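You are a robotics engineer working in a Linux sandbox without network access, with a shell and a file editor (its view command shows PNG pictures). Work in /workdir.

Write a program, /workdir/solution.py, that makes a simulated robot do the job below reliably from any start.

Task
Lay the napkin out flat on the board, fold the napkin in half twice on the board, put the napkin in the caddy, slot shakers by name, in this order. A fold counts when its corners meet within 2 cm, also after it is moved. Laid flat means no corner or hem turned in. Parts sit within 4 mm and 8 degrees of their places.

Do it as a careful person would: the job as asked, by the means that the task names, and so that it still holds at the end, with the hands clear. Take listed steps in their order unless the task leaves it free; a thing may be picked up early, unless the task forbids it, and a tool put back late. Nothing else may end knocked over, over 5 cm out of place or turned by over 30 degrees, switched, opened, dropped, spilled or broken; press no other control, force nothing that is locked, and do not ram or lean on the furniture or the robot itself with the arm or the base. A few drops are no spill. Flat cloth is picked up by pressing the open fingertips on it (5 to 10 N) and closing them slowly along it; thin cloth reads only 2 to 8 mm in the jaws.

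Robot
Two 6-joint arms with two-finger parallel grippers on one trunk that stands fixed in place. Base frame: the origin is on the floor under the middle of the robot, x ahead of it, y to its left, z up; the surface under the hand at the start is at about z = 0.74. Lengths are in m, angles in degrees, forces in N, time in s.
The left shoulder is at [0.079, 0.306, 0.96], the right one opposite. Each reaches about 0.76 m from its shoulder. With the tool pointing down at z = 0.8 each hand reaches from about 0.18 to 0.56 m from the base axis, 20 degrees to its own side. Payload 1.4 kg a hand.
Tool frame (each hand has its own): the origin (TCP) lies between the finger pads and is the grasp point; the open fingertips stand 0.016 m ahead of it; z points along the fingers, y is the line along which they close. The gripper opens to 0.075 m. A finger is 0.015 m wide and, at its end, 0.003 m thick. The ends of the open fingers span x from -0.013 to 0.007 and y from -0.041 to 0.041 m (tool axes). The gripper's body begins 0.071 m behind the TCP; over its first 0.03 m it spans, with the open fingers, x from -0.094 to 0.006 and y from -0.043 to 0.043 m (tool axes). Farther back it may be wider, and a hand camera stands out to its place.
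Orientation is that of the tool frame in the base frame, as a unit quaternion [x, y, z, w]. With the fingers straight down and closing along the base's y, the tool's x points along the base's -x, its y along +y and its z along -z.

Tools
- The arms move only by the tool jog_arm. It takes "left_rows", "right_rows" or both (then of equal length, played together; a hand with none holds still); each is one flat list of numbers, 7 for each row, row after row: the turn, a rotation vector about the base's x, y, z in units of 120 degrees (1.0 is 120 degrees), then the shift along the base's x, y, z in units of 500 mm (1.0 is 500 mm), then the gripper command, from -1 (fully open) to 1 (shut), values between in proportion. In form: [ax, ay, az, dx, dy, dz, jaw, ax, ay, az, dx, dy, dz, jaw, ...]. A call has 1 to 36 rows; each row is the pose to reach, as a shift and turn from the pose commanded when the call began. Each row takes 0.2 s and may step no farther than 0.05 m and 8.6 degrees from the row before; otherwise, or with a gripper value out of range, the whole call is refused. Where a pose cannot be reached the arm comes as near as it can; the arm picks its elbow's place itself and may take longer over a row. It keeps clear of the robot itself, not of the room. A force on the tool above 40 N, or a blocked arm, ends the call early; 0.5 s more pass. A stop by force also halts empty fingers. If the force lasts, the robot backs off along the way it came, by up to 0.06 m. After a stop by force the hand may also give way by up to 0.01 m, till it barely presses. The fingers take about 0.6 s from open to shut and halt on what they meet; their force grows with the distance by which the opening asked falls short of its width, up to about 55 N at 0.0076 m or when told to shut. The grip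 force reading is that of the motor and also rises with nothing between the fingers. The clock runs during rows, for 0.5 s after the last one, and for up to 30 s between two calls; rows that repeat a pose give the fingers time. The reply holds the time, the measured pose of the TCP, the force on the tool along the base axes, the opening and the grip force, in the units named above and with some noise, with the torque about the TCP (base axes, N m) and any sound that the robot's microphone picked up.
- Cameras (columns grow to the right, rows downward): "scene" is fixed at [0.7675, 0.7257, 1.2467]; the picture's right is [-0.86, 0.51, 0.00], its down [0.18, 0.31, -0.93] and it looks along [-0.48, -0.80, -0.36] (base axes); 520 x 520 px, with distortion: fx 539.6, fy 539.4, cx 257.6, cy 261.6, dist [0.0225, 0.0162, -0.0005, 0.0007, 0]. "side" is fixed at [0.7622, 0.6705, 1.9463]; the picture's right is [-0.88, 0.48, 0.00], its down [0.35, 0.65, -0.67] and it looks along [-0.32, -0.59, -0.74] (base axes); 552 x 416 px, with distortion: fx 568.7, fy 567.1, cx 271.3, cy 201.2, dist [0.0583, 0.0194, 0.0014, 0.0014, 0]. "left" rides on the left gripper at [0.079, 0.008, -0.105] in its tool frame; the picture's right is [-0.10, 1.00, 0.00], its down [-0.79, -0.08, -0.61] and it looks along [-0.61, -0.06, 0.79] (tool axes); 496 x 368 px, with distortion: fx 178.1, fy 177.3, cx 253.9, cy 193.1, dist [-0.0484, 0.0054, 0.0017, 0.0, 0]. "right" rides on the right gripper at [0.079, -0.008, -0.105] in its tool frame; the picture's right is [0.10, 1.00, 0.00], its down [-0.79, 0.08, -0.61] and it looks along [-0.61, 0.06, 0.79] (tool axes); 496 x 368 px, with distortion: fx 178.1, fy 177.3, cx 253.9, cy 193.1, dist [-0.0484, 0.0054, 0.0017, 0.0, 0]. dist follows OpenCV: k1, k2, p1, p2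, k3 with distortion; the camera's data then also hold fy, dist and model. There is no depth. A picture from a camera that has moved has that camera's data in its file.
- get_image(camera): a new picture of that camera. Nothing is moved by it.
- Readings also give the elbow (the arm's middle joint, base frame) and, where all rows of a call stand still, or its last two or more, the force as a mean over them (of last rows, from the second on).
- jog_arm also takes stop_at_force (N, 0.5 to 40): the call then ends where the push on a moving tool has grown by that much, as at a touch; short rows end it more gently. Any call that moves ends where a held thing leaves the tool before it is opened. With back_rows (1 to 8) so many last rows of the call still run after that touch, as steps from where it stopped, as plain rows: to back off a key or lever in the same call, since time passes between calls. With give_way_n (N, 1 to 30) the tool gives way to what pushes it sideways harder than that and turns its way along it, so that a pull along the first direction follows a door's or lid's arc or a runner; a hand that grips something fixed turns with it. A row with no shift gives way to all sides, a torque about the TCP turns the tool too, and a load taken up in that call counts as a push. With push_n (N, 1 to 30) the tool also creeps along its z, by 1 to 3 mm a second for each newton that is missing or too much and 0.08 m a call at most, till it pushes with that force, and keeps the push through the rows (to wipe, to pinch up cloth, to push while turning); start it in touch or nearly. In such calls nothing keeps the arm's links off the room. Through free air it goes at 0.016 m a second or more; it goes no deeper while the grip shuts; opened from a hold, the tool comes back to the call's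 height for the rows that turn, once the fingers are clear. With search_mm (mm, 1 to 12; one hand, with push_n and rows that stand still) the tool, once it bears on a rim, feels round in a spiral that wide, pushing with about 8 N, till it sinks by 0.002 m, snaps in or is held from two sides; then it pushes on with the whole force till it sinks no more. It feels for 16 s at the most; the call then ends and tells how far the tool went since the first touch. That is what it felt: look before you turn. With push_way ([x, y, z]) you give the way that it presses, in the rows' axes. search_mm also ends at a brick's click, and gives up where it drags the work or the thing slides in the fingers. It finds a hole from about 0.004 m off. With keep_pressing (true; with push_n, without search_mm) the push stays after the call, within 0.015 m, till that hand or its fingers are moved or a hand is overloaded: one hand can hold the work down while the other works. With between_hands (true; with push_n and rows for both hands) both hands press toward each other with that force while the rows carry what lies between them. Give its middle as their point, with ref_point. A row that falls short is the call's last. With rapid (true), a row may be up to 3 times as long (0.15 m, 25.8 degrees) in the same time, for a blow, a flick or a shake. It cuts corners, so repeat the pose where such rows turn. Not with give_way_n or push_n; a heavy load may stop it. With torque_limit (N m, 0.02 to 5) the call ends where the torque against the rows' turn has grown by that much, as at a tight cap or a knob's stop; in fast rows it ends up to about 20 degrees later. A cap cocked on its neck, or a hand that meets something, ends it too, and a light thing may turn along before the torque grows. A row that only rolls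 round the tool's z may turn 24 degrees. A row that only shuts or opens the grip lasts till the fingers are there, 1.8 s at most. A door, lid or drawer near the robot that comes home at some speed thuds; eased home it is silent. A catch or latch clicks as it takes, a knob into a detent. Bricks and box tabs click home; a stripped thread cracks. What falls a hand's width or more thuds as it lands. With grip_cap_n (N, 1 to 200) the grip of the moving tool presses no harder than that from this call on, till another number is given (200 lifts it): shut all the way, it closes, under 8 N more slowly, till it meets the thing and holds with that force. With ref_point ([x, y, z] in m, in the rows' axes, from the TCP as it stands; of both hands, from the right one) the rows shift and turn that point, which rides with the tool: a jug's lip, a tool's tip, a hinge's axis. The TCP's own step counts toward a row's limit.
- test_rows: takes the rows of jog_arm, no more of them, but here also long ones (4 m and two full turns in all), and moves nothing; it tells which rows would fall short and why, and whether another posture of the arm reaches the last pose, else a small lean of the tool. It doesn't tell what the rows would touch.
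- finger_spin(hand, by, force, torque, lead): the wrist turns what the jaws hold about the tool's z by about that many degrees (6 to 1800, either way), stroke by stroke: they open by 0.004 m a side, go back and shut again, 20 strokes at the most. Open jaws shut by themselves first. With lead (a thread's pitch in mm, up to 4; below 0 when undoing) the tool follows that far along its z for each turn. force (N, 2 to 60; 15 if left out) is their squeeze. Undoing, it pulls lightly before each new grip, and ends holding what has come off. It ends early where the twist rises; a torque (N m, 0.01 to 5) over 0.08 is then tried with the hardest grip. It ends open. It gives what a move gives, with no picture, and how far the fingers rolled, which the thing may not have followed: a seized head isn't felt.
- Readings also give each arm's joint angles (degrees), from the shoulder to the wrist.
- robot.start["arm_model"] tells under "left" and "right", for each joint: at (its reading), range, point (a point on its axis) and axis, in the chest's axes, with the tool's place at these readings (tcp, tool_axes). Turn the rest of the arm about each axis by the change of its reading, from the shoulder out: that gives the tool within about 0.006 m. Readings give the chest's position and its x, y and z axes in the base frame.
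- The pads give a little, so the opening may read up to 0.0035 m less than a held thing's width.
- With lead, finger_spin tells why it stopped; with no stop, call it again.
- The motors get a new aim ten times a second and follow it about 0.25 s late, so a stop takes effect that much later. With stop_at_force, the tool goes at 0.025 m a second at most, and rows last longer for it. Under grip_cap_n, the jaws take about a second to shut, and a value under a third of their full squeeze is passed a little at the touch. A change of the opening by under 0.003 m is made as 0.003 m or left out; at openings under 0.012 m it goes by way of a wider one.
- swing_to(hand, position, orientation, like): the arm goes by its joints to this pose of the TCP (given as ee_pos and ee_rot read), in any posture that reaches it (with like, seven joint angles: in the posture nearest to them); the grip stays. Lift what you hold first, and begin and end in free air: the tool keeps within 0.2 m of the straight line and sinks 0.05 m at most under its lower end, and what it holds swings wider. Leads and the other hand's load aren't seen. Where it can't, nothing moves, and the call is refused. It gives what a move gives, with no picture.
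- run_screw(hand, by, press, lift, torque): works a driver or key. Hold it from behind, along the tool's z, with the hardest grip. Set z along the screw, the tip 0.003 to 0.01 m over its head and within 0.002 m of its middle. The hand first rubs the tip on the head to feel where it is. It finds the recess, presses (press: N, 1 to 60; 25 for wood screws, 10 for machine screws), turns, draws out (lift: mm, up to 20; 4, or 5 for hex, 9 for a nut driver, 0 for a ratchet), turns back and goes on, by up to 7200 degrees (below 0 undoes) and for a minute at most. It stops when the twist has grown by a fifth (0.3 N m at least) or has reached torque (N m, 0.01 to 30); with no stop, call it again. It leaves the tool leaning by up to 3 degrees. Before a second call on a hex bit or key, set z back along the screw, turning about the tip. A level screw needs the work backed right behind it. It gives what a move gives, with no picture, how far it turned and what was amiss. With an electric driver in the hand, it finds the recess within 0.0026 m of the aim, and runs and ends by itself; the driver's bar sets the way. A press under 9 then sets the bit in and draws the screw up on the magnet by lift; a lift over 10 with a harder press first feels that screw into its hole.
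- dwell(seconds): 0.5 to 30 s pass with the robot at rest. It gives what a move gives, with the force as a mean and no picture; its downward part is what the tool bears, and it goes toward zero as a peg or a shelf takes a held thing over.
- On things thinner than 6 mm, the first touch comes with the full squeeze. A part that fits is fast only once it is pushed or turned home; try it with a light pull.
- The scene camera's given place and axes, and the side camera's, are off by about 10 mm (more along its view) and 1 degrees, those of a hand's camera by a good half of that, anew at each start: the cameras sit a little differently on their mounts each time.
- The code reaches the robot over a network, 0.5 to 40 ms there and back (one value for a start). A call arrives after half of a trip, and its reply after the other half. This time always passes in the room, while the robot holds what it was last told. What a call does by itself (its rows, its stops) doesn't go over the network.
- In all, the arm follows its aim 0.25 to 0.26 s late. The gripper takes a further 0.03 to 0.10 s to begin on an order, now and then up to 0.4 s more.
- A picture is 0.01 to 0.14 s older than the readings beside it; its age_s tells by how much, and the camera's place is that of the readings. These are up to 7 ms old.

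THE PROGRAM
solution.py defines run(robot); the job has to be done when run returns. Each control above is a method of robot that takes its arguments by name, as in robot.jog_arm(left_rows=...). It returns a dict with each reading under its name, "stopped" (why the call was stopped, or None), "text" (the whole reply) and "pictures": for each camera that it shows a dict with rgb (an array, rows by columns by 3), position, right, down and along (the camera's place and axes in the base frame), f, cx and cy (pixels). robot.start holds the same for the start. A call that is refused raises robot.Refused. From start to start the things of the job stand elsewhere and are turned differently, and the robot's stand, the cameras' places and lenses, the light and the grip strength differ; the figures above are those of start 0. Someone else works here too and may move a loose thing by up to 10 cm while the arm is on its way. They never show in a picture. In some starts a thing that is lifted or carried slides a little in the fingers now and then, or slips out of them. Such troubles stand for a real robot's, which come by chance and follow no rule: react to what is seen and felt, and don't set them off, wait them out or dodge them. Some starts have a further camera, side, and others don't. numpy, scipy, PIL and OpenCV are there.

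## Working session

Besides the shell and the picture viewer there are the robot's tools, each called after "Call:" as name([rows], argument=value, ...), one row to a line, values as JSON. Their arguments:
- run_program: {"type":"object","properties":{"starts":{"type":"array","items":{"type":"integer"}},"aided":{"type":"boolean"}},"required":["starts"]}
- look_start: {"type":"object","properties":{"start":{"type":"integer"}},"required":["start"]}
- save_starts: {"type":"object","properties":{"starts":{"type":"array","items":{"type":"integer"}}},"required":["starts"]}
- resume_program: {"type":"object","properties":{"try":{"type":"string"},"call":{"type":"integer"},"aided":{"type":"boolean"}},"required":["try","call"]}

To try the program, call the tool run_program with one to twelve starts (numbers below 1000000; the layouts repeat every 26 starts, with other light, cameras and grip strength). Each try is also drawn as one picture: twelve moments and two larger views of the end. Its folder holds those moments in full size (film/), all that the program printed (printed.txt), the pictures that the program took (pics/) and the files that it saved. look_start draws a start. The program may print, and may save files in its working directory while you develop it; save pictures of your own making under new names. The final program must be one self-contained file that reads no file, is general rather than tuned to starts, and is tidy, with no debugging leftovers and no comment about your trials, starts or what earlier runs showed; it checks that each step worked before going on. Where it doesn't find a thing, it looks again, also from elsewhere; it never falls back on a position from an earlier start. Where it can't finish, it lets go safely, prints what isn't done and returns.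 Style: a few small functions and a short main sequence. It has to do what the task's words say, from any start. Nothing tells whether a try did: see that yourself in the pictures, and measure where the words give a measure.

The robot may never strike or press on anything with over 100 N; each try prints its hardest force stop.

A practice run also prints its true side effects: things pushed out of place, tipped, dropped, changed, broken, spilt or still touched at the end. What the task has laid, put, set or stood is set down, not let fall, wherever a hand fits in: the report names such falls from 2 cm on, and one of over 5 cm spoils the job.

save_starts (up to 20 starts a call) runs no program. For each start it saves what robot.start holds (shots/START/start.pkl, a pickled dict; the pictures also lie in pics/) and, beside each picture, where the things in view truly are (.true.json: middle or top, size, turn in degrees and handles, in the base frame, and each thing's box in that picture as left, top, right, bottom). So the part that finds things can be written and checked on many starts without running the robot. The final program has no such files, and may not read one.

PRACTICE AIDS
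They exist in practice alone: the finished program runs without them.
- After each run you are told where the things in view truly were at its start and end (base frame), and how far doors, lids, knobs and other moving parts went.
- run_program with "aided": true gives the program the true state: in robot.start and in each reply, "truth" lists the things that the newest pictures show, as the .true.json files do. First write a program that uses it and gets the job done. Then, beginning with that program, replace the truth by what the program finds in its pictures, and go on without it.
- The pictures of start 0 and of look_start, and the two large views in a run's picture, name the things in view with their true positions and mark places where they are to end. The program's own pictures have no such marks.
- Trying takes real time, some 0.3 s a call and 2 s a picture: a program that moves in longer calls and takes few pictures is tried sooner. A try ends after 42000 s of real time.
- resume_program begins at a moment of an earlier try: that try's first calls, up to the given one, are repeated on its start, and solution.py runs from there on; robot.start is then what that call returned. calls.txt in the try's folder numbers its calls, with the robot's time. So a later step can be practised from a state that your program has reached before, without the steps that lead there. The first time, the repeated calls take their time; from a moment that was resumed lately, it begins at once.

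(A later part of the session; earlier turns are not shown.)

```bash
cd /workdir; mkdir -p tmp; cat > tmp/summ.py <<'E'
import json,glob,pickle,numpy as np
for s in range(26):
    d=pickle.load(open(f'shots/{s}/start.pkl','rb'))
    th={}
    for f in glob.glob(f'shots/{s}/pics/*.true.json'):
        for t in json.load(open(f))['things']:
            th[t['name']+('_top' if 'top' in t else '')]=t
    print('==',s,list(d['pictures']), 'L',d['left_ee_pos'],'R',d['right_ee_pos'],'chest',d['chest position'], 'scene',d['pictures']['scene']['position'], d['pictures']['scene']['rgb'].shape, d['pictures']['left']['rgb'].shape,d['pictures']['left']['f'])
    for k,t in th.items():
        if k=='napkin': print('   nap',t['centre'],t['own_corners'],t['top_z'],t['lies_open'])
        else: print('  ',k,t.get('centre',t.get('top')),t['size'],t['yaw'])
E
python3 tmp/summ.py
```

```text
== 0 ['scene', 'right', 'left', 'side'] L [0.3056, 0.3871, 0.9692] R [0.3088, -0.2946, 0.9724] chest [-0.0, 0.0, 0.9601] scene [0.7675 0.7257 1.2467] (520, 520, 3) (368, 496, 3) 178.1
   nap [0.439, -0.191, 0.775] [[0.583, -0.25, 0.775], [0.532, -0.058, 0.763], [0.321, -0.192, 0.763], [0.35, -0.325, 0.763]] 0.815 0.45
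   board_top [0.41, -0.222, 0.762] [0.4, 0.38] -89.0
   caddy_top [0.353, -0.57, 0.746] [0.246, 0.243] -90.0
   cheese shaker [0.553, 0.094, 0.778] [0.036, 0.036, 0.076] 83.0
   chili shaker [0.3, 0.094, 0.788] [0.036, 0.036, 0.076] 155.0
   basil shaker [0.451, 0.136, 0.788] [0.036, 0.036, 0.076] 156.0
   garlic shaker [0.352, 0.026, 0.788] [0.036, 0.036, 0.076] -140.0
   fennel shaker [0.382, 0.163, 0.788] [0.036, 0.036, 0.076] 89.0
   board [0.41, -0.222, 0.751] [0.4, 0.38, 0.022] -89.0
   caddy [0.389, -0.57, 0.755] [0.26, 0.33, 0.03] -90.0
   shaker stand [0.356, 0.102, 0.753] [0.17, 0.28, 0.026] -83.0
== 1 ['scene', 'right', 'left', 'side'] L [0.242, 0.485, 1.0148] R [0.2605, -0.0839, 1.0145] chest [0.0001, -0.0, 0.96] scene [ 0.8325 -0.8309  1.2721] (520, 520, 3) (368, 496, 3) 178.1
   nap [0.496, -0.012, 0.775] [[0.64, -0.062, 0.776], [0.584, 0.123, 0.763], [0.383, -0.027, 0.764], [0.418, -0.154, 0.763]] 0.817 0.43
   board_top [0.502, -0.015, 0.762] [0.4, 0.38] -91.0
   caddy_top [0.453, -0.37, 0.746] [0.246, 0.243] -90.0
   cheese shaker [0.559, 0.274, 0.788] [0.036, 0.036, 0.076] -91.0
   chili shaker [0.401, 0.349, 0.788] [0.036, 0.036, 0.076] -55.0
   basil shaker [0.656, 0.322, 0.778] [0.036, 0.036, 0.076] 171.0
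   garlic shaker [0.388, 0.241, 0.788] [0.036, 0.036, 0.076] -71.0
   fennel shaker [0.476, 0.354, 0.788] [0.036, 0.036, 0.076] 112.0
   board [0.502, -0.015, 0.751] [0.4, 0.38, 0.022] -91.0
   shaker stand [0.47, 0.316, 0.753] [0.17, 0.28, 0.026] -91.0
== 2 ['scene', 'right', 'left', 'side'] L [0.2046, 0.5184, 0.972] R [0.2684, -0.0492, 0.973] chest [0.0001, 0.0001, 0.9601] scene [ 0.5237 -0.8819  1.0625] (520, 520, 3) (368, 496, 3) 178.1
   nap [0.481, 0.127, 0.775] [[0.637, 0.095, 0.763], [0.554, 0.27, 0.763], [0.365, 0.101, 0.765], [0.424, -0.023, 0.763]] 0.816 0.45
   board_top [0.515, 0.082, 0.762] [0.4, 0.38] -90.0
   caddy_top [0.453, -0.27, 0.746] [0.246, 0.243] -90.0
   cheese shaker [0.625, 0.342, 0.788] [0.036, 0.036, 0.076] 95.0
   chili shaker [0.319, 0.401, 0.778] [0.036, 0.036, 0.076] -155.0
   basil shaker [0.598, 0.429, 0.788] [0.036, 0.036, 0.076] 10.0
   garlic shaker [0.419, 0.372, 0.788] [0.036, 0.036, 0.076] -5.0
   fennel shaker [0.486, 0.45, 0.788] [0.036, 0.036, 0.076] 114.0
   board [0.515, 0.082, 0.751] [0.4, 0.38, 0.022] -90.0
   caddy [0.489, -0.27, 0.755] [0.26, 0.33, 0.03] -90.0
   shaker stand [0.518, 0.405, 0.753] [0.17, 0.28, 0.026] -88.0
== 3 ['scene', 'right', 'left', 'side'] L [0.3102, 0.1209, 0.9729] R [0.309, -0.1265, 1.0077] chest [-0.0, 0.0001, 0.9599] scene [ 0.1918 -0.9871  1.0979] (520, 520, 3) (368, 496, 3) 178.1
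   nap [0.457, -0.03, 0.777] [[0.617, -0.031, 0.776], [0.494, 0.124, 0.763], [0.33, -0.081, 0.767], [0.425, -0.174, 0.763]] 0.813 0.41
   board_top [0.463, -0.058, 0.762] [0.4, 0.38] -92.0
   caddy_top [0.403, -0.42, 0.746] [0.246, 0.243] -90.0
   cheese shaker [0.551, 0.263, 0.788] [0.036, 0.036, 0.076] -9.0
   chili shaker [0.356, 0.306, 0.788] [0.036, 0.036, 0.076] -79.0
   basil shaker [0.509, 0.315, 0.788] [0.036, 0.036, 0.076] 32.0
   garlic shaker [0.33, 0.196, 0.788] [0.036, 0.036, 0.076] 52.0
   fennel shaker [0.422, 0.328, 0.788] [0.036, 0.036, 0.076] -25.0
   shaker stand [0.432, 0.282, 0.753] [0.17, 0.28, 0.026] -79.0
   board [0.463, -0.058, 0.751] [0.4, 0.38, 0.022] -92.0
   caddy [0.439, -0.42, 0.755] [0.26, 0.33, 0.03] -90.0
== 4 ['scene', 'right', 'left', 'side'] L [0.3093, 0.3776, 0.9704] R [0.2982, -0.2579, 1.0173] chest [0.0001, -0.0001, 0.9602] scene [ 0.2    -1.1342  1.1855] (520, 520, 3) (368, 496, 3) 178.1
   nap [0.365, -0.224, 0.775] [[0.517, -0.252, 0.773], [0.435, -0.076, 0.763], [0.254, -0.25, 0.763], [0.312, -0.376, 0.763]] 0.816 0.46
   board_top [0.344, -0.21, 0.762] [0.4, 0.38] -91.0
   caddy_top [0.303, -0.57, 0.746] [0.246, 0.243] -90.0
   cheese shaker [0.442, 0.068, 0.788] [0.036, 0.036, 0.076] 44.0
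   chili shaker [0.285, 0.179, 0.788] [0.036, 0.036, 0.076] 83.0
   basil shaker [0.425, 0.147, 0.788] [0.036, 0.036, 0.076] -63.0
   garlic shaker [0.279, 0.035, 0.788] [0.036, 0.036, 0.076] -126.0
   fennel shaker [0.365, 0.092, 0.788] [0.036, 0.036, 0.076] -17.0
   board [0.344, -0.21, 0.751] [0.4, 0.38, 0.022] -91.0
   shaker stand [0.334, 0.11, 0.753] [0.17, 0.28, 0.026] -90.0
   caddy [0.339, -0.57, 0.755] [0.26, 0.33, 0.03] -90.0
== 5 ['scene', 'right', 'left', 'side'] L [0.0846, 0.5542, 1.0095] R [0.2732, 0.0514, 0.9706] chest [0.0, 0.0001, 0.9599] scene [ 0.5917 -0.5779  1.2923] (520, 520, 3) (368, 496, 3) 178.1
   nap [0.366, 0.384, 0.776] [[0.508, 0.328, 0.775], [0.465, 0.517, 0.763], [0.239, 0.374, 0.763], [0.28, 0.25, 0.763]] 0.815 0.43
   board_top [0.359, 0.344, 0.762] [0.4, 0.38] -87.0
   caddy_top [0.303, -0.02, 0.746] [0.246, 0.243] -90.0
   cheese shaker [0.437, 0.629, 0.788] [0.036, 0.036, 0.076] -135.0
   chili shaker [0.246, 0.72, 0.788] [0.036, 0.036, 0.076] -86.0
   basil shaker [0.443, 0.71, 0.788] [0.036, 0.036, 0.076] 69.0
   garlic shaker [0.234, 0.647, 0.788] [0.036, 0.036, 0.076] -176.0
   fennel shaker [0.312, 0.719, 0.788] [0.036, 0.036, 0.076] 149.0
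   caddy [0.339, -0.02, 0.755] [0.26, 0.33, 0.03] -90.0
   board [0.359, 0.344, 0.751] [0.4, 0.38, 0.022] -87.0
   shaker stand [0.344, 0.686, 0.753] [0.17, 0.28, 0.026] -86.0
== 6 ['scene', 'right', 'left', 'side'] L [0.2711, 0.4479, 0.9712] R [0.3083, -0.1268, 1.0074] chest [-0.0001, 0.0, 0.96] scene [ 0.0512 -1.3409  1.1506] (520, 520, 3) (368, 496, 3) 178.1
   nap [0.531, -0.107, 0.776] [[0.679, -0.158, 0.776], [0.619, 0.028, 0.763], [0.41, -0.119, 0.763], [0.446, -0.243, 0.763]] 0.819 0.44
   board_top [0.514, -0.116, 0.762] [0.4, 0.38] -89.0
   caddy_top [0.453, -0.47, 0.746] [0.246, 0.243] -90.0
   cheese shaker [0.52, 0.219, 0.788] [0.036, 0.036, 0.076] 86.0
   chili shaker [0.365, 0.276, 0.788] [0.036, 0.036, 0.076] -92.0
   basil shaker [0.622, 0.268, 0.778] [0.036, 0.036, 0.076] 176.0
   garlic shaker [0.371, 0.168, 0.788] [0.036, 0.036, 0.076] 78.0
   fennel shaker [0.433, 0.243, 0.788] [0.036, 0.036, 0.076] -12.0
   board [0.514, -0.116, 0.751] [0.4, 0.38, 0.022] -89.0
   shaker stand [0.459, 0.234, 0.753] [0.17, 0.28, 0.026] -92.0
== 7 ['scene', 'right', 'left', 'side'] L [0.3136, 0.242, 0.9724] R [0.3202, -0.0973, 0.9727] chest [0.0001, -0.0001, 0.9601] scene [ 0.3296 -1.2985  1.2073] (520, 520, 3) (368, 496, 3) 178.1
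   nap [0.411, 0.031, 0.775] [[0.547, -0.047, 0.777], [0.526, 0.146, 0.763], [0.293, 0.042, 0.763], [0.308, -0.086, 0.763]] 0.818 0.43
   board_top [0.409, -0.005, 0.762] [0.4, 0.38] -90.0
   caddy_top [0.353, -0.37, 0.746] [0.246, 0.243] -90.0
   cheese shaker [0.482, 0.283, 0.788] [0.036, 0.036, 0.076] 172.0
   chili shaker [0.281, 0.364, 0.788] [0.036, 0.036, 0.076] -1.0
   basil shaker [0.501, 0.37, 0.788] [0.036, 0.036, 0.076] 93.0
   garlic shaker [0.351, 0.264, 0.788] [0.036, 0.036, 0.076] 51.0
   fennel shaker [0.422, 0.32, 0.788] [0.036, 0.036, 0.076] 15.0
   board [0.409, -0.005, 0.751] [0.4, 0.38, 0.022] -90.0
   shaker stand [0.411, 0.341, 0.753] [0.17, 0.28, 0.026] -86.0
   caddy [0.389, -0.37, 0.755] [0.26, 0.33, 0.03] -90.0
== 8 ['scene', 'right', 'left', 'side'] L [0.2581, 0.4669, 0.9723] R [0.3148, -0.1117, 0.9725] chest [-0.0002, -0.0001, 0.9599] scene [ 0.4648 -1.312   1.3214] (520, 520, 3) (368, 496, 3) 178.1
   nap [0.447, -0.028, 0.775] [[0.593, -0.087, 0.776], [0.548, 0.101, 0.763], [0.334, -0.035, 0.763], [0.356, -0.159, 0.763]] 0.814 0.45
   board_top [0.465, -0.06, 0.762] [0.4, 0.38] -87.0
   caddy_top [0.403, -0.42, 0.746] [0.246, 0.243] -90.0
   cheese shaker [0.589, 0.208, 0.788] [0.036, 0.036, 0.076] 50.0
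   chili shaker [0.282, 0.279, 0.778] [0.036, 0.036, 0.076] 42.0
   basil shaker [0.579, 0.306, 0.788] [0.036, 0.036, 0.076] -159.0
   garlic shaker [0.465, 0.229, 0.788] [0.036, 0.036, 0.076] -45.0
   fennel shaker [0.491, 0.3, 0.788] [0.036, 0.036, 0.076] 81.0
   board [0.465, -0.06, 0.751] [0.4, 0.38, 0.022] -87.0
   shaker stand [0.484, 0.278, 0.753] [0.17, 0.28, 0.026] -92.0
   caddy [0.439, -0.42, 0.755] [0.26, 0.33, 0.03] -90.0
== 9 ['scene', 'right', 'left', 'side'] L [0.1693, 0.5378, 1.0027] R [0.2728, -0.004, 0.9719] chest [0.0001, -0.0, 0.9601] scene [ 0.5123 -0.785   1.2165] (520, 520, 3) (368, 496, 3) 178.1
   nap [0.436, 0.174, 0.776] [[0.573, 0.097, 0.774], [0.563, 0.211, 0.793], [0.315, 0.196, 0.763], [0.329, 0.057, 0.763]] 0.821 0.4
   board_top [0.441, 0.137, 0.762] [0.4, 0.38] -90.0
   caddy_top [0.403, -0.22, 0.746] [0.246, 0.243] -90.0
   cheese shaker [0.464, 0.389, 0.788] [0.036, 0.036, 0.076] -164.0
   chili shaker [0.338, 0.529, 0.788] [0.036, 0.036, 0.076] 32.0
   basil shaker [0.505, 0.513, 0.788] [0.036, 0.036, 0.076] -115.0
   garlic shaker [0.311, 0.392, 0.788] [0.036, 0.036, 0.076] -165.0
   fennel shaker [0.425, 0.504, 0.788] [0.036, 0.036, 0.076] -175.0
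   board [0.441, 0.137, 0.751] [0.4, 0.38, 0.022] -90.0
   shaker stand [0.405, 0.459, 0.753] [0.17, 0.28, 0.026] -91.0
   caddy [0.439, -0.22, 0.755] [0.26, 0.33, 0.03] -90.0
== 10 ['scene', 'right', 'left', 'side'] L [0.2739, 0.446, 0.9716] R [0.3056, -0.1351, 1.0056] chest [-0.0001, 0.0, 0.9601] scene [ 0.5376 -1.0209  1.1883] (520, 520, 3) (368, 496, 3) 178.1
   nap [0.387, -0.066, 0.776] [[0.534, -0.124, 0.776], [0.495, 0.063, 0.763], [0.272, -0.072, 0.763], [0.297, -0.197, 0.763]] 0.816 0.45
   board_top [0.408, -0.11, 0.762] [0.4, 0.38] -89.0
   caddy_top [0.353, -0.47, 0.746] [0.246, 0.243] -90.0
   cheese shaker [0.465, 0.176, 0.788] [0.036, 0.036, 0.076] 16.0
   chili shaker [0.299, 0.269, 0.788] [0.036, 0.036, 0.076] 133.0
   basil shaker [0.559, 0.253, 0.778] [0.036, 0.036, 0.076] -124.0
   garlic shaker [0.305, 0.195, 0.788] [0.036, 0.036, 0.076] 95.0
   fennel shaker [0.428, 0.243, 0.788] [0.036, 0.036, 0.076] 31.0
   board [0.408, -0.11, 0.751] [0.4, 0.38, 0.022] -89.0
   shaker stand [0.357, 0.221, 0.753] [0.17, 0.28, 0.026] -87.0
   caddy [0.389, -0.47, 0.755] [0.26, 0.33, 0.03] -90.0
== 11 ['scene', 'right', 'left', 'side'] L [0.2723, 0.4489, 0.9702] R [0.3405, -0.1993, 0.9725] chest [0.0002, 0.0, 0.9599] scene [ 0.4406 -1.3996  1.1715] (520, 520, 3) (368, 496, 3) 178.1
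   nap [0.53, -0.154, 0.775] [[0.679, -0.209, 0.777], [0.632, -0.024, 0.763], [0.412, -0.16, 0.763], [0.441, -0.286, 0.763]] 0.817 0.44
   board_top [0.504, -0.099, 0.762] [0.4, 0.38] -93.0
   caddy_top [0.453, -0.47, 0.746] [0.246, 0.243] -90.0
   cheese shaker [0.649, 0.159, 0.778] [0.036, 0.036, 0.076] -107.0
   chili shaker [0.396, 0.263, 0.788] [0.036, 0.036, 0.076] -92.0
   basil shaker [0.622, 0.279, 0.778] [0.036, 0.036, 0.076] 14.0
   garlic shaker [0.418, 0.155, 0.788] [0.036, 0.036, 0.076] 117.0
   fennel shaker [0.547, 0.232, 0.788] [0.036, 0.036, 0.076] -118.0
   board [0.504, -0.099, 0.751] [0.4, 0.38, 0.022] -93.0
   shaker stand [0.462, 0.216, 0.753] [0.17, 0.28, 0.026] -88.0
   caddy [0.489, -0.47, 0.755] [0.26, 0.33, 0.03] -90.0
== 12 ['scene', 'right', 'left', 'side'] L [0.2978, 0.4069, 0.9712] R [0.3263, -0.2212, 0.9726] chest [0.0002, 0.0002, 0.9599] scene [ 0.1296 -1.1007  1.112 ] (520, 520, 3) (368, 496, 3) 178.1
   nap [0.54, -0.223, 0.775] [[0.684, -0.269, 0.776], [0.621, -0.086, 0.763], [0.422, -0.236, 0.763], [0.463, -0.364, 0.763]] 0.817 0.44
   board_top [0.509, -0.205, 0.762] [0.4, 0.38] -90.0
   caddy_top [0.453, -0.57, 0.746] [0.246, 0.243] -90.0
   cheese shaker [0.634, 0.085, 0.788] [0.036, 0.036, 0.076] 60.0
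   chili shaker [0.331, 0.137, 0.778] [0.036, 0.036, 0.076] -65.0
   basil shaker [0.643, 0.159, 0.788] [0.036, 0.036, 0.076] -4.0
   garlic shaker [0.459, 0.07, 0.788] [0.036, 0.036, 0.076] 27.0
   fennel shaker [0.48, 0.173, 0.788] [0.036, 0.036, 0.076] 136.0
   board [0.509, -0.205, 0.751] [0.4, 0.38, 0.022] -90.0
   shaker stand [0.537, 0.142, 0.753] [0.17, 0.28, 0.026] -86.0
== 13 ['scene', 'right', 'left', 'side'] L [0.3093, 0.3719, 0.9721] R [0.2986, -0.2584, 0.9726] chest [0.0002, 0.0002, 0.9599] scene [0.7729 0.6855 1.3474] (520, 520, 3) (368, 496, 3) 178.1
   nap [0.485, -0.249, 0.775] [[0.631, -0.287, 0.775], [0.559, -0.107, 0.763], [0.364, -0.266, 0.763], [0.414, -0.395, 0.763]] 0.816 0.45
   board_top [0.44, -0.26, 0.762] [0.4, 0.38] -90.0
   caddy_top [0.403, -0.62, 0.746] [0.246, 0.243] -90.0
   cheese shaker [0.613, 0.032, 0.778] [0.036, 0.036, 0.076] -3.0
   chili shaker [0.294, 0.038, 0.788] [0.036, 0.036, 0.076] -175.0
   basil shaker [0.501, 0.108, 0.788] [0.036, 0.036, 0.076] -110.0
   garlic shaker [0.396, 0.016, 0.788] [0.036, 0.036, 0.076] -109.0
   fennel shaker [0.419, 0.124, 0.788] [0.036, 0.036, 0.076] -2.0
   board [0.44, -0.26, 0.751] [0.4, 0.38, 0.022] -90.0
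   shaker stand [0.421, 0.095, 0.753] [0.17, 0.28, 0.026] -81.0
== 14 ['scene', 'right', 'left', 'side'] L [0.1589, 0.5414, 0.9724] R [0.2726, 0.004, 0.9722] chest [-0.0, 0.0001, 0.96] scene [ 0.3883 -0.7935  1.1223] (520, 520, 3) (368, 496, 3) 178.1
   nap [0.396, 0.222, 0.775] [[0.543, 0.162, 0.776], [0.494, 0.35, 0.763], [0.271, 0.222, 0.763], [0.297, 0.1, 0.763]] 0.814 0.44
   board_top [0.402, 0.197, 0.762] [0.4, 0.38] -89.0
   caddy_top [0.353, -0.17, 0.746] [0.246, 0.243] -90.0
   cheese shaker [0.458, 0.458, 0.788] [0.036, 0.036, 0.076] -66.0
   chili shaker [0.266, 0.518, 0.788] [0.036, 0.036, 0.076] 17.0
   basil shaker [0.473, 0.543, 0.788] [0.036, 0.036, 0.076] -91.0
   garlic shaker [0.326, 0.467, 0.788] [0.036, 0.036, 0.076] -91.0
   fennel shaker [0.408, 0.574, 0.788] [0.036, 0.036, 0.076] -41.0
   caddy [0.389, -0.17, 0.755] [0.26, 0.33, 0.03] -90.0
   board [0.402, 0.197, 0.751] [0.4, 0.38, 0.022] -89.0
   shaker stand [0.397, 0.505, 0.753] [0.17, 0.28, 0.026] -91.0
== 15 ['scene', 'right', 'left', 'side'] L [0.2417, 0.4856, 1.0178] R [0.2654, -0.0641, 0.9726] chest [-0.0001, -0.0001, 0.96] scene [0.6524 0.9085 1.1908] (520, 520, 3) (368, 496, 3) 178.1
   nap [0.487, -0.009, 0.775] [[0.624, -0.089, 0.776], [0.603, 0.104, 0.763], [0.373, 0.0, 0.763], [0.378, -0.126, 0.763]] 0.816 0.45
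   board_top [0.495, -0.008, 0.762] [0.4, 0.38] -91.0
   caddy_top [0.453, -0.37, 0.746] [0.246, 0.243] -90.0
   cheese shaker [0.62, 0.263, 0.788] [0.036, 0.036, 0.076] 12.0
   chili shaker [0.318, 0.313, 0.758] [0.036, 0.036, 0.076] 96.0
   basil shaker [0.629, 0.351, 0.788] [0.036, 0.036, 0.076] 157.0
   garlic shaker [0.513, 0.264, 0.788] [0.036, 0.036, 0.076] 108.0
   fennel shaker [0.513, 0.37, 0.788] [0.036, 0.036, 0.076] 135.0
   board [0.495, -0.008, 0.751] [0.4, 0.38, 0.022] -91.0
   shaker stand [0.517, 0.321, 0.753] [0.17, 0.28, 0.026] -81.0
== 16 ['scene', 'right', 'left', 'side'] L [0.2351, 0.4966, 0.9722] R [0.257, -0.09, 1.0138] chest [0.0001, -0.0001, 0.96] scene [ 0.3583 -0.9333  1.2072] (520, 520, 3) (368, 496, 3) 178.1
   nap [0.395, 0.026, 0.775] [[0.545, -0.013, 0.775], [0.471, 0.169, 0.763], [0.28, 0.01, 0.763], [0.331, -0.125, 0.763]] 0.817 0.46
   board_top [0.407, -0.004, 0.762] [0.4, 0.38] -92.0
   caddy_top [0.353, -0.37, 0.746] [0.246, 0.243] -90.0
   cheese shaker [0.444, 0.279, 0.788] [0.036, 0.036, 0.076] 1.0
   chili shaker [0.323, 0.376, 0.788] [0.036, 0.036, 0.076] 67.0
   basil shaker [0.459, 0.35, 0.788] [0.036, 0.036, 0.076] -90.0
   garlic shaker [0.25, 0.266, 0.788] [0.036, 0.036, 0.076] -14.0
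   fennel shaker [0.37, 0.304, 0.788] [0.036, 0.036, 0.076] 20.0
   board [0.407, -0.004, 0.751] [0.4, 0.38, 0.022] -92.0
   shaker stand [0.384, 0.31, 0.753] [0.17, 0.28, 0.026] -90.0
   caddy [0.389, -0.37, 0.755] [0.26, 0.33, 0.03] -90.0
== 17 ['scene', 'right', 'left', 'side'] L [0.2741, 0.4518, 0.9705] R [0.3344, -0.2092, 0.9727] chest [-0.0001, 0.0001, 0.9601] scene [ 0.5725 -1.0415  1.1457] (520, 520, 3) (368, 496, 3) 178.1
   nap [0.535, -0.058, 0.775] [[0.676, -0.115, 0.777], [0.628, 0.074, 0.763], [0.414, -0.063, 0.763], [0.448, -0.192, 0.763]] 0.818 0.43
   board_top [0.508, -0.101, 0.762] [0.4, 0.38] -92.0
   caddy_top [0.453, -0.47, 0.746] [0.246, 0.243] -90.0
   cheese shaker [0.651, 0.165, 0.778] [0.036, 0.036, 0.076] -108.0
   chili shaker [0.357, 0.271, 0.788] [0.036, 0.036, 0.076] -17.0
   basil shaker [0.538, 0.25, 0.788] [0.036, 0.036, 0.076] 0.0
   garlic shaker [0.43, 0.186, 0.788] [0.036, 0.036, 0.076] 0.0
   fennel shaker [0.477, 0.258, 0.788] [0.036, 0.036, 0.076] -136.0
   board [0.508, -0.101, 0.751] [0.4, 0.38, 0.022] -92.0
   shaker stand [0.477, 0.228, 0.753] [0.17, 0.28, 0.026] -90.0
   caddy [0.489, -0.47, 0.755] [0.26, 0.33, 0.03] -90.0
== 18 ['scene', 'right', 'left', 'side'] L [0.2426, 0.4885, 0.9714] R [0.2657, -0.0647, 0.9727] chest [0.0002, -0.0002, 0.9599] scene [ 0.5962 -0.8921  1.2961] (520, 520, 3) (368, 496, 3) 178.1
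   nap [0.483, -0.022, 0.775] [[0.64, -0.044, 0.777], [0.548, 0.123, 0.763], [0.371, -0.062, 0.763], [0.428, -0.167, 0.763]] 0.819 0.42
   board_top [0.496, -0.01, 0.762] [0.4, 0.38] -89.0
   caddy_top [0.453, -0.37, 0.746] [0.246, 0.243] -90.0
   cheese shaker [0.589, 0.291, 0.788] [0.036, 0.036, 0.076] -68.0
   chili shaker [0.381, 0.379, 0.788] [0.036, 0.036, 0.076] -156.0
   basil shaker [0.593, 0.353, 0.788] [0.036, 0.036, 0.076] -144.0
   garlic shaker [0.375, 0.234, 0.788] [0.036, 0.036, 0.076] 158.0
   fennel shaker [0.513, 0.311, 0.788] [0.036, 0.036, 0.076] -157.0
   board [0.496, -0.01, 0.751] [0.4, 0.38, 0.022] -89.0
   shaker stand [0.484, 0.31, 0.753] [0.17, 0.28, 0.026] -90.0
   caddy [0.489, -0.37, 0.755] [0.26, 0.33, 0.03] -90.0
== 19 ['scene', 'right', 'left', 'side'] L [0.2157, 0.5119, 0.9725] R [0.2646, -0.0672, 0.9725] chest [0.0, 0.0, 0.96] scene [0.7391 0.8504 1.2985] (520, 520, 3) (368, 496, 3) 178.1
   nap [0.456, 0.025, 0.775] [[0.607, 0.0, 0.776], [0.532, 0.173, 0.763], [0.348, -0.004, 0.763], [0.396, -0.126, 0.763]] 0.819 0.46
   board_top [0.459, 0.045, 0.762] [0.4, 0.38] -90.0
   caddy_top [0.403, -0.32, 0.746] [0.246, 0.243] -90.0
   cheese shaker [0.514, 0.317, 0.788] [0.036, 0.036, 0.076] 32.0
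   chili shaker [0.306, 0.413, 0.788] [0.036, 0.036, 0.076] -118.0
   basil shaker [0.612, 0.428, 0.778] [0.036, 0.036, 0.076] -118.0
   garlic shaker [0.324, 0.344, 0.788] [0.036, 0.036, 0.076] -110.0
   fennel shaker [0.407, 0.372, 0.788] [0.036, 0.036, 0.076] 66.0
   board [0.459, 0.045, 0.751] [0.4, 0.38, 0.022] -90.0
   shaker stand [0.423, 0.378, 0.753] [0.17, 0.28, 0.026] -82.0
   caddy [0.439, -0.32, 0.755] [0.26, 0.33, 0.03] -90.0
== 20 ['scene', 'right', 'left', 'side'] L [0.2594, 0.4651, 0.9723] R [0.3004, -0.1392, 0.9723] chest [-0.0001, 0.0001, 0.9602] scene [ 0.4938 -0.9682  1.2416] (520, 520, 3) (368, 496, 3) 178.1
   nap [0.464, -0.076, 0.776] [[0.613, -0.115, 0.776], [0.54, 0.067, 0.763], [0.349, -0.096, 0.763], [0.389, -0.218, 0.763]] 0.817 0.44
   board_top [0.465, -0.061, 0.762] [0.4, 0.38] -92.0
   caddy_top [0.403, -0.42, 0.746] [0.246, 0.243] -90.0
   cheese shaker [0.522, 0.212, 0.788] [0.036, 0.036, 0.076] -96.0
   chili shaker [0.416, 0.303, 0.788] [0.036, 0.036, 0.076] -45.0
   basil shaker [0.544, 0.305, 0.788] [0.036, 0.036, 0.076] -47.0
   garlic shaker [0.323, 0.189, 0.788] [0.036, 0.036, 0.076] -14.0
   fennel shaker [0.475, 0.233, 0.788] [0.036, 0.036, 0.076] 175.0
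   board [0.465, -0.061, 0.751] [0.4, 0.38, 0.022] -92.0
   shaker stand [0.437, 0.261, 0.753] [0.17, 0.28, 0.026] -96.0
   caddy [0.439, -0.42, 0.755] [0.26, 0.33, 0.03] -90.0
== 21 ['scene', 'right', 'left', 'side'] L [0.3056, 0.1319, 1.0115] R [0.3044, -0.1354, 0.9723] chest [0.0001, 0.0001, 0.9598] scene [ 0.1722 -0.9984  1.1314] (520, 520, 3) (368, 496, 3) 178.1
   nap [0.37, -0.089, 0.775] [[0.522, -0.132, 0.777], [0.461, 0.049, 0.763], [0.251, -0.111, 0.763], [0.291, -0.229, 0.763]] 0.817 0.44
   board_top [0.357, -0.068, 0.762] [0.4, 0.38] -90.0
   caddy_top [0.303, -0.42, 0.746] [0.246, 0.243] -90.0
   cheese shaker [0.412, 0.207, 0.788] [0.036, 0.036, 0.076] -91.0
   chili shaker [0.228, 0.289, 0.788] [0.036, 0.036, 0.076] -91.0
   basil shaker [0.506, 0.315, 0.778] [0.036, 0.036, 0.076] 72.0
   garlic shaker [0.207, 0.219, 0.788] [0.036, 0.036, 0.076] 55.0
   fennel shaker [0.351, 0.276, 0.788] [0.036, 0.036, 0.076] -165.0
   board [0.357, -0.068, 0.751] [0.4, 0.38, 0.022] -90.0
   shaker stand [0.322, 0.248, 0.753] [0.17, 0.28, 0.026] -91.0
   caddy [0.339, -0.42, 0.755] [0.26, 0.33, 0.03] -90.0
== 22 ['scene', 'right', 'left', 'side'] L [0.2763, 0.4436, 1.0209] R [0.3354, -0.2076, 0.9727] chest [0.0001, -0.0002, 0.9599] scene [ 0.0525 -0.9866  1.1336] (520, 520, 3) (368, 496, 3) 178.1
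   nap [0.46, -0.122, 0.775] [[0.611, -0.167, 0.776], [0.546, 0.018, 0.763], [0.326, -0.133, 0.763], [0.382, -0.263, 0.763]] 0.817 0.44
   board_top [0.457, -0.111, 0.762] [0.4, 0.38] -88.0
   caddy_top [0.403, -0.47, 0.746] [0.246, 0.243] -90.0
   cheese shaker [0.534, 0.148, 0.788] [0.036, 0.036, 0.076] -69.0
   chili shaker [0.409, 0.229, 0.788] [0.036, 0.036, 0.076] -87.0
   basil shaker [0.555, 0.252, 0.788] [0.036, 0.036, 0.076] 16.0
   garlic shaker [0.277, 0.186, 0.778] [0.036, 0.036, 0.076] 125.0
   fennel shaker [0.472, 0.225, 0.788] [0.036, 0.036, 0.076] -28.0
   board [0.457, -0.111, 0.751] [0.4, 0.38, 0.022] -88.0
   caddy [0.439, -0.47, 0.755] [0.26, 0.33, 0.03] -90.0
   shaker stand [0.446, 0.201, 0.753] [0.17, 0.28, 0.026] -89.0
== 23 ['scene', 'right', 'left', 'side'] L [0.2707, -0.0336, 0.9738] R [0.2849, -0.3261, 1.032] chest [-0.0001, -0.0001, 0.96] scene [ 0.4787 -1.1297  1.31  ] (520, 520, 3) (368, 496, 3) 178.1
   nap [0.338, -0.255, 0.775] [[0.468, -0.34, 0.776], [0.452, -0.145, 0.763], [0.223, -0.241, 0.763], [0.226, -0.37, 0.763]] 0.813 0.43
   board_top [0.346, -0.262, 0.762] [0.4, 0.38] -90.0
   caddy_top [0.303, -0.62, 0.746] [0.246, 0.243] -90.0
   cheese shaker [0.412, 0.017, 0.788] [0.036, 0.036, 0.076] 111.0
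   chili shaker [0.247, 0.064, 0.788] [0.036, 0.036, 0.076] -58.0
   basil shaker [0.423, 0.079, 0.788] [0.036, 0.036, 0.076] -49.0
   garlic shaker [0.302, 0.03, 0.788] [0.036, 0.036, 0.076] -96.0
   fennel shaker [0.365, 0.114, 0.788] [0.036, 0.036, 0.076] 113.0
   shaker stand [0.376, 0.062, 0.753] [0.17, 0.28, 0.026] -96.0
   board [0.346, -0.262, 0.751] [0.4, 0.38, 0.022] -90.0
   caddy [0.339, -0.62, 0.755] [0.26, 0.33, 0.03] -90.0
== 24 ['scene', 'right', 'left', 'side'] L [0.2341, 0.4959, 0.9721] R [0.3191, -0.0961, 0.9723] chest [0.0001, 0.0001, 0.9598] scene [ 0.7595 -0.8041  1.3051] (520, 520, 3) (368, 496, 3) 178.1
   nap [0.417, -0.034, 0.775] [[0.573, -0.043, 0.777], [0.469, 0.119, 0.763], [0.308, -0.077, 0.763], [0.371, -0.189, 0.763]] 0.819 0.44
   board_top [0.408, -0.01, 0.762] [0.4, 0.38] -93.0
   caddy_top [0.353, -0.37, 0.746] [0.246, 0.243] -90.0
   cheese shaker [0.509, 0.284, 0.788] [0.036, 0.036, 0.076] 159.0
   chili shaker [0.364, 0.373, 0.788] [0.036, 0.036, 0.076] -96.0
   basil shaker [0.514, 0.372, 0.788] [0.036, 0.036, 0.076] 139.0
   garlic shaker [0.317, 0.296, 0.788] [0.036, 0.036, 0.076] 148.0
   fennel shaker [0.438, 0.349, 0.788] [0.036, 0.036, 0.076] -14.0
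   board [0.408, -0.01, 0.751] [0.4, 0.38, 0.022] -93.0
   shaker stand [0.454, 0.324, 0.753] [0.17, 0.28, 0.026] -96.0
   caddy [0.389, -0.37, 0.755] [0.26, 0.33, 0.03] -90.0
== 25 ['scene', 'right', 'left', 'side'] L [0.26, 0.4662, 0.9711] R [0.3133, -0.1053, 0.9723] chest [-0.0, -0.0, 0.96] scene [0.6059 0.9084 1.1309] (520, 520, 3) (368, 496, 3) 178.1
   nap [0.479, -0.06, 0.775] [[0.634, -0.089, 0.776], [0.557, 0.084, 0.763], [0.371, -0.084, 0.763], [0.416, -0.204, 0.763]] 0.818 0.44
   board_top [0.462, -0.062, 0.762] [0.4, 0.38] -91.0
   caddy_top [0.403, -0.42, 0.746] [0.246, 0.243] -90.0
   cheese shaker [0.543, 0.182, 0.788] [0.036, 0.036, 0.076] -176.0
   chili shaker [0.274, 0.321, 0.778] [0.036, 0.036, 0.076] 86.0
   basil shaker [0.51, 0.323, 0.788] [0.036, 0.036, 0.076] -107.0
   garlic shaker [0.382, 0.192, 0.788] [0.036, 0.036, 0.076] 72.0
   fennel shaker [0.469, 0.234, 0.788] [0.036, 0.036, 0.076] 12.0
   board [0.462, -0.062, 0.751] [0.4, 0.38, 0.022] -91.0
   shaker stand [0.467, 0.263, 0.753] [0.17, 0.28, 0.026] -93.0
   caddy [0.439, -0.42, 0.755] [0.26, 0.33, 0.03] -90.0
```

```bash
cd /workdir; cat > tmp/mont.py <<'E'
import cv2,sys,numpy as np,glob
def mont(files,cols,w,out,labels=None):
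    ims=[]
    for i,f in enumerate(files):
        im=cv2.imread(f) if isinstance(f,str) else f
        if im is None: im=np.zeros((100,100,3),np.uint8)
        im=cv2.resize(im,(w,int(im.shape[0]*w/im.shape[1])),interpolation=cv2.INTER_AREA if im.shape[1]>w else cv2.INTER_CUBIC)
        cv2.putText(im,str(labels[i] if labels else i),(4,16),0,0.55,(0,255,255),2)
        ims.append(im)
    h=max(i.shape[0] for i in ims)
    ims=[np.pad(i,((0,h-i.shape[0]),(0,0),(0,0))) for i in ims]
    while len(ims)%cols: ims.append(np.zeros_like(ims[0]))
    cv2.imwrite(out,np.vstack([np.hstack(ims[i:i+cols]) for i in range(0,len(ims),cols)]))
if __name__=='__main__':
    mont([f'shots/{s}/pics/000_scene.png' for s in range(12)],4,480,'tmp/m1.png')
    mont([f'shots/{s}/pics/000_scene.png' for s in range(12,26)],5,400,'tmp/m2.png',list(range(12,26)))
E
python3 tmp/mont.py
```

```text
(no output)
```

View /workdir/tmp/m1.png

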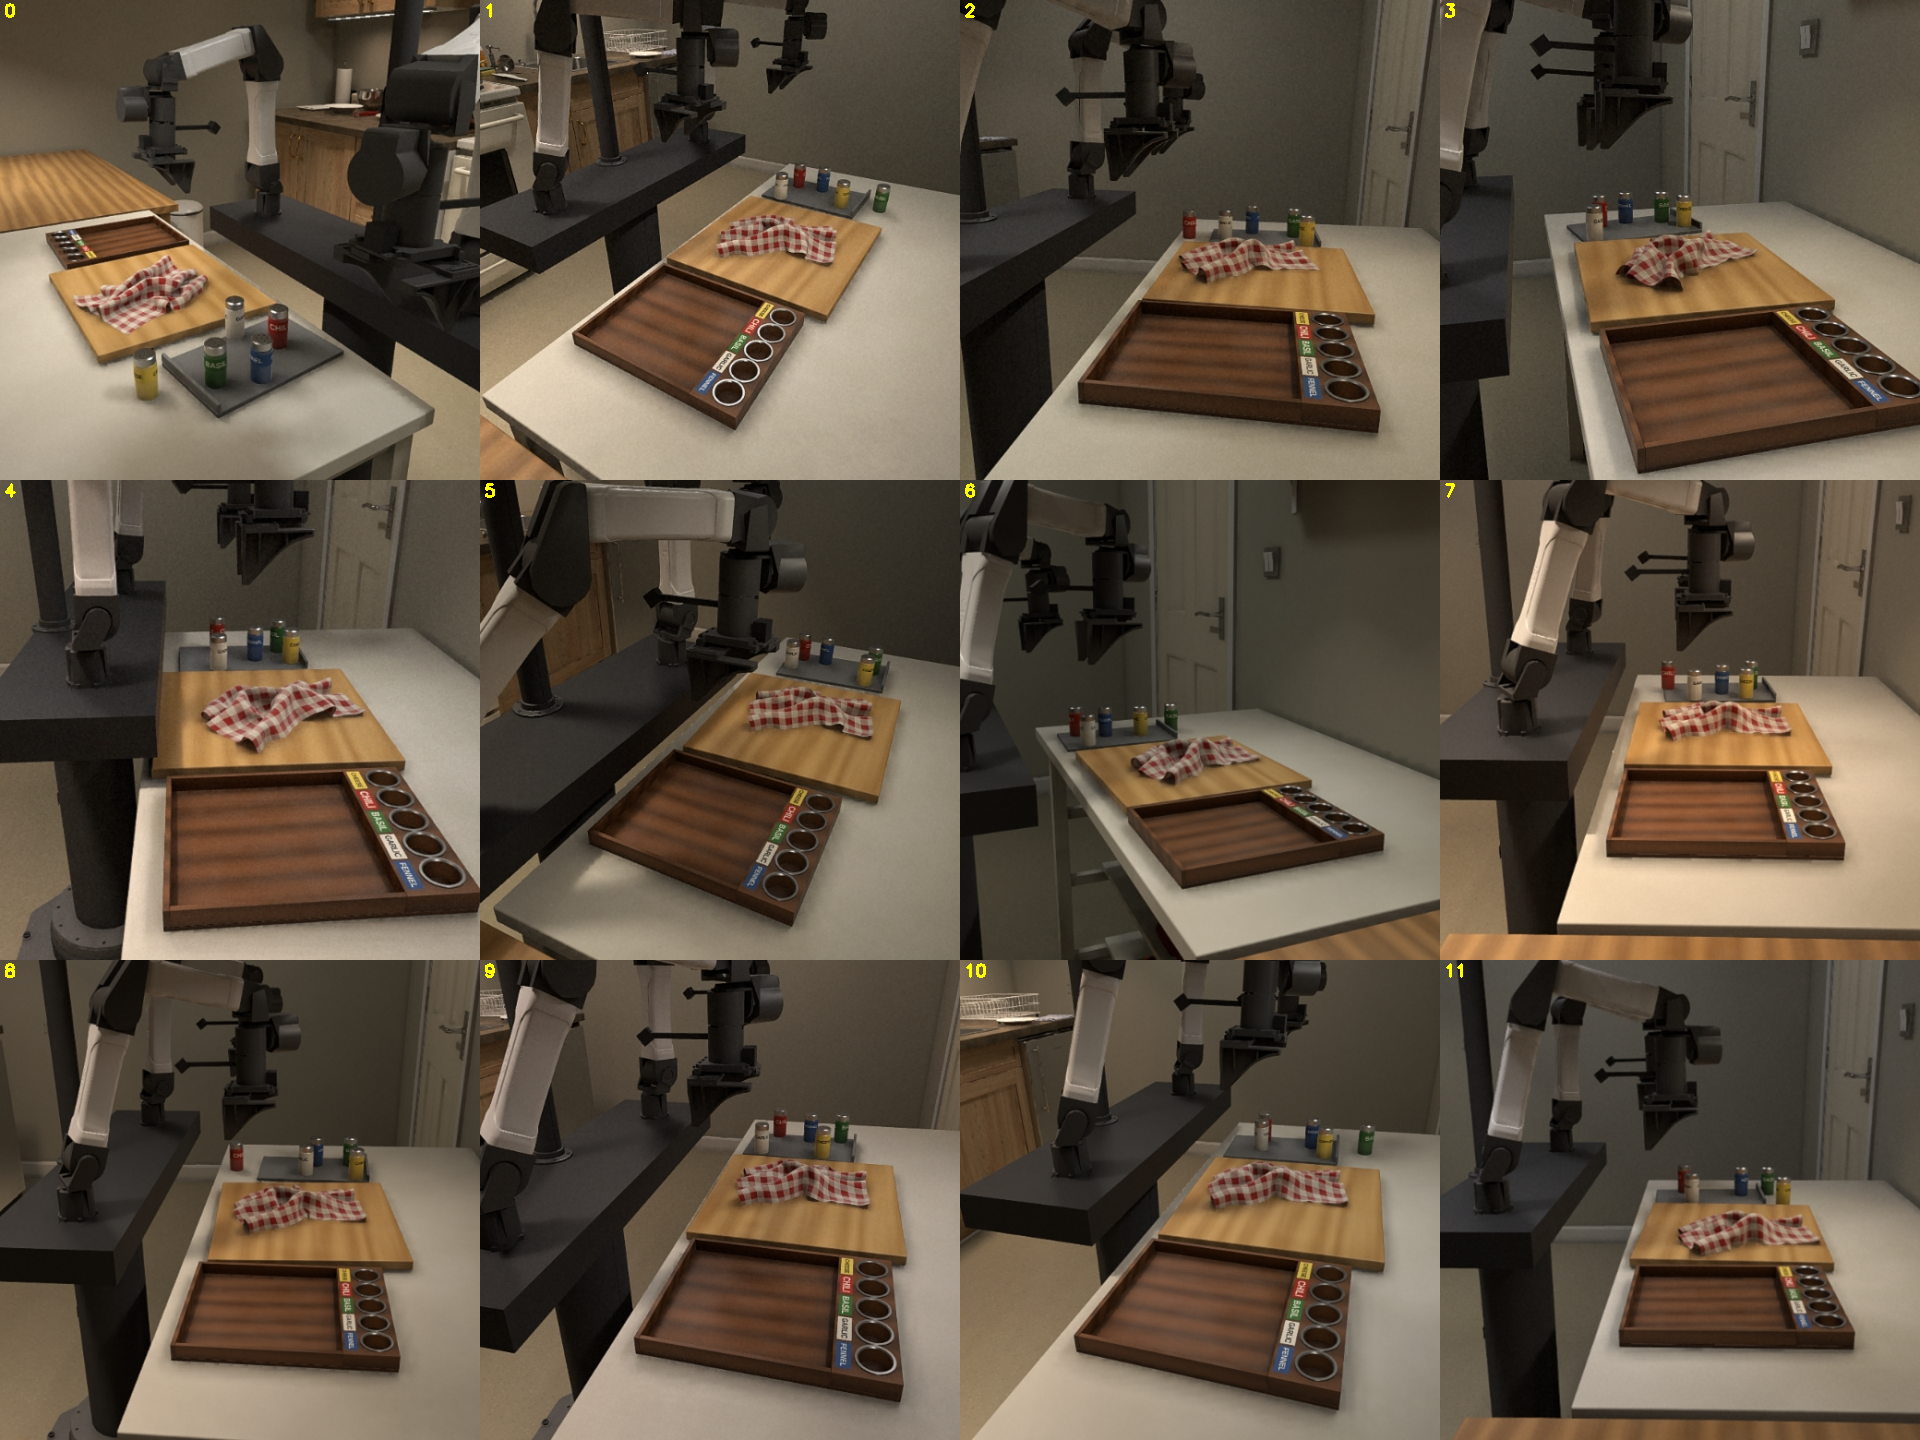

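```bash
cd /workdir; python3 -c "
import sys; sys.path.insert(0,'tmp')
from mont import mont
mont([f'shots/{s}/pics/000_side.png' for s in [1,3,5,9,12,13,14,15,23]],3,640,'tmp/m3.png',[1,3,5,9,12,13,14,15,23])
"; python3 -c "
import json
for s in range(26):
    for t in json.load(open(f'/workdir/shots/{s}/pics/000_scene.true.json'))['things']:
        if t.get('tilt',0)>0: print(s,t)
"
```

```text
15 {'name': 'chili shaker', 'centre': [0.318, 0.313, 0.758], 'size': [0.036, 0.036, 0.076], 'yaw': 96.0, 'tilt': 90, 'foot_top_z': [0.733, 0.783], 'box': [293, 359, 348, 396]}
```

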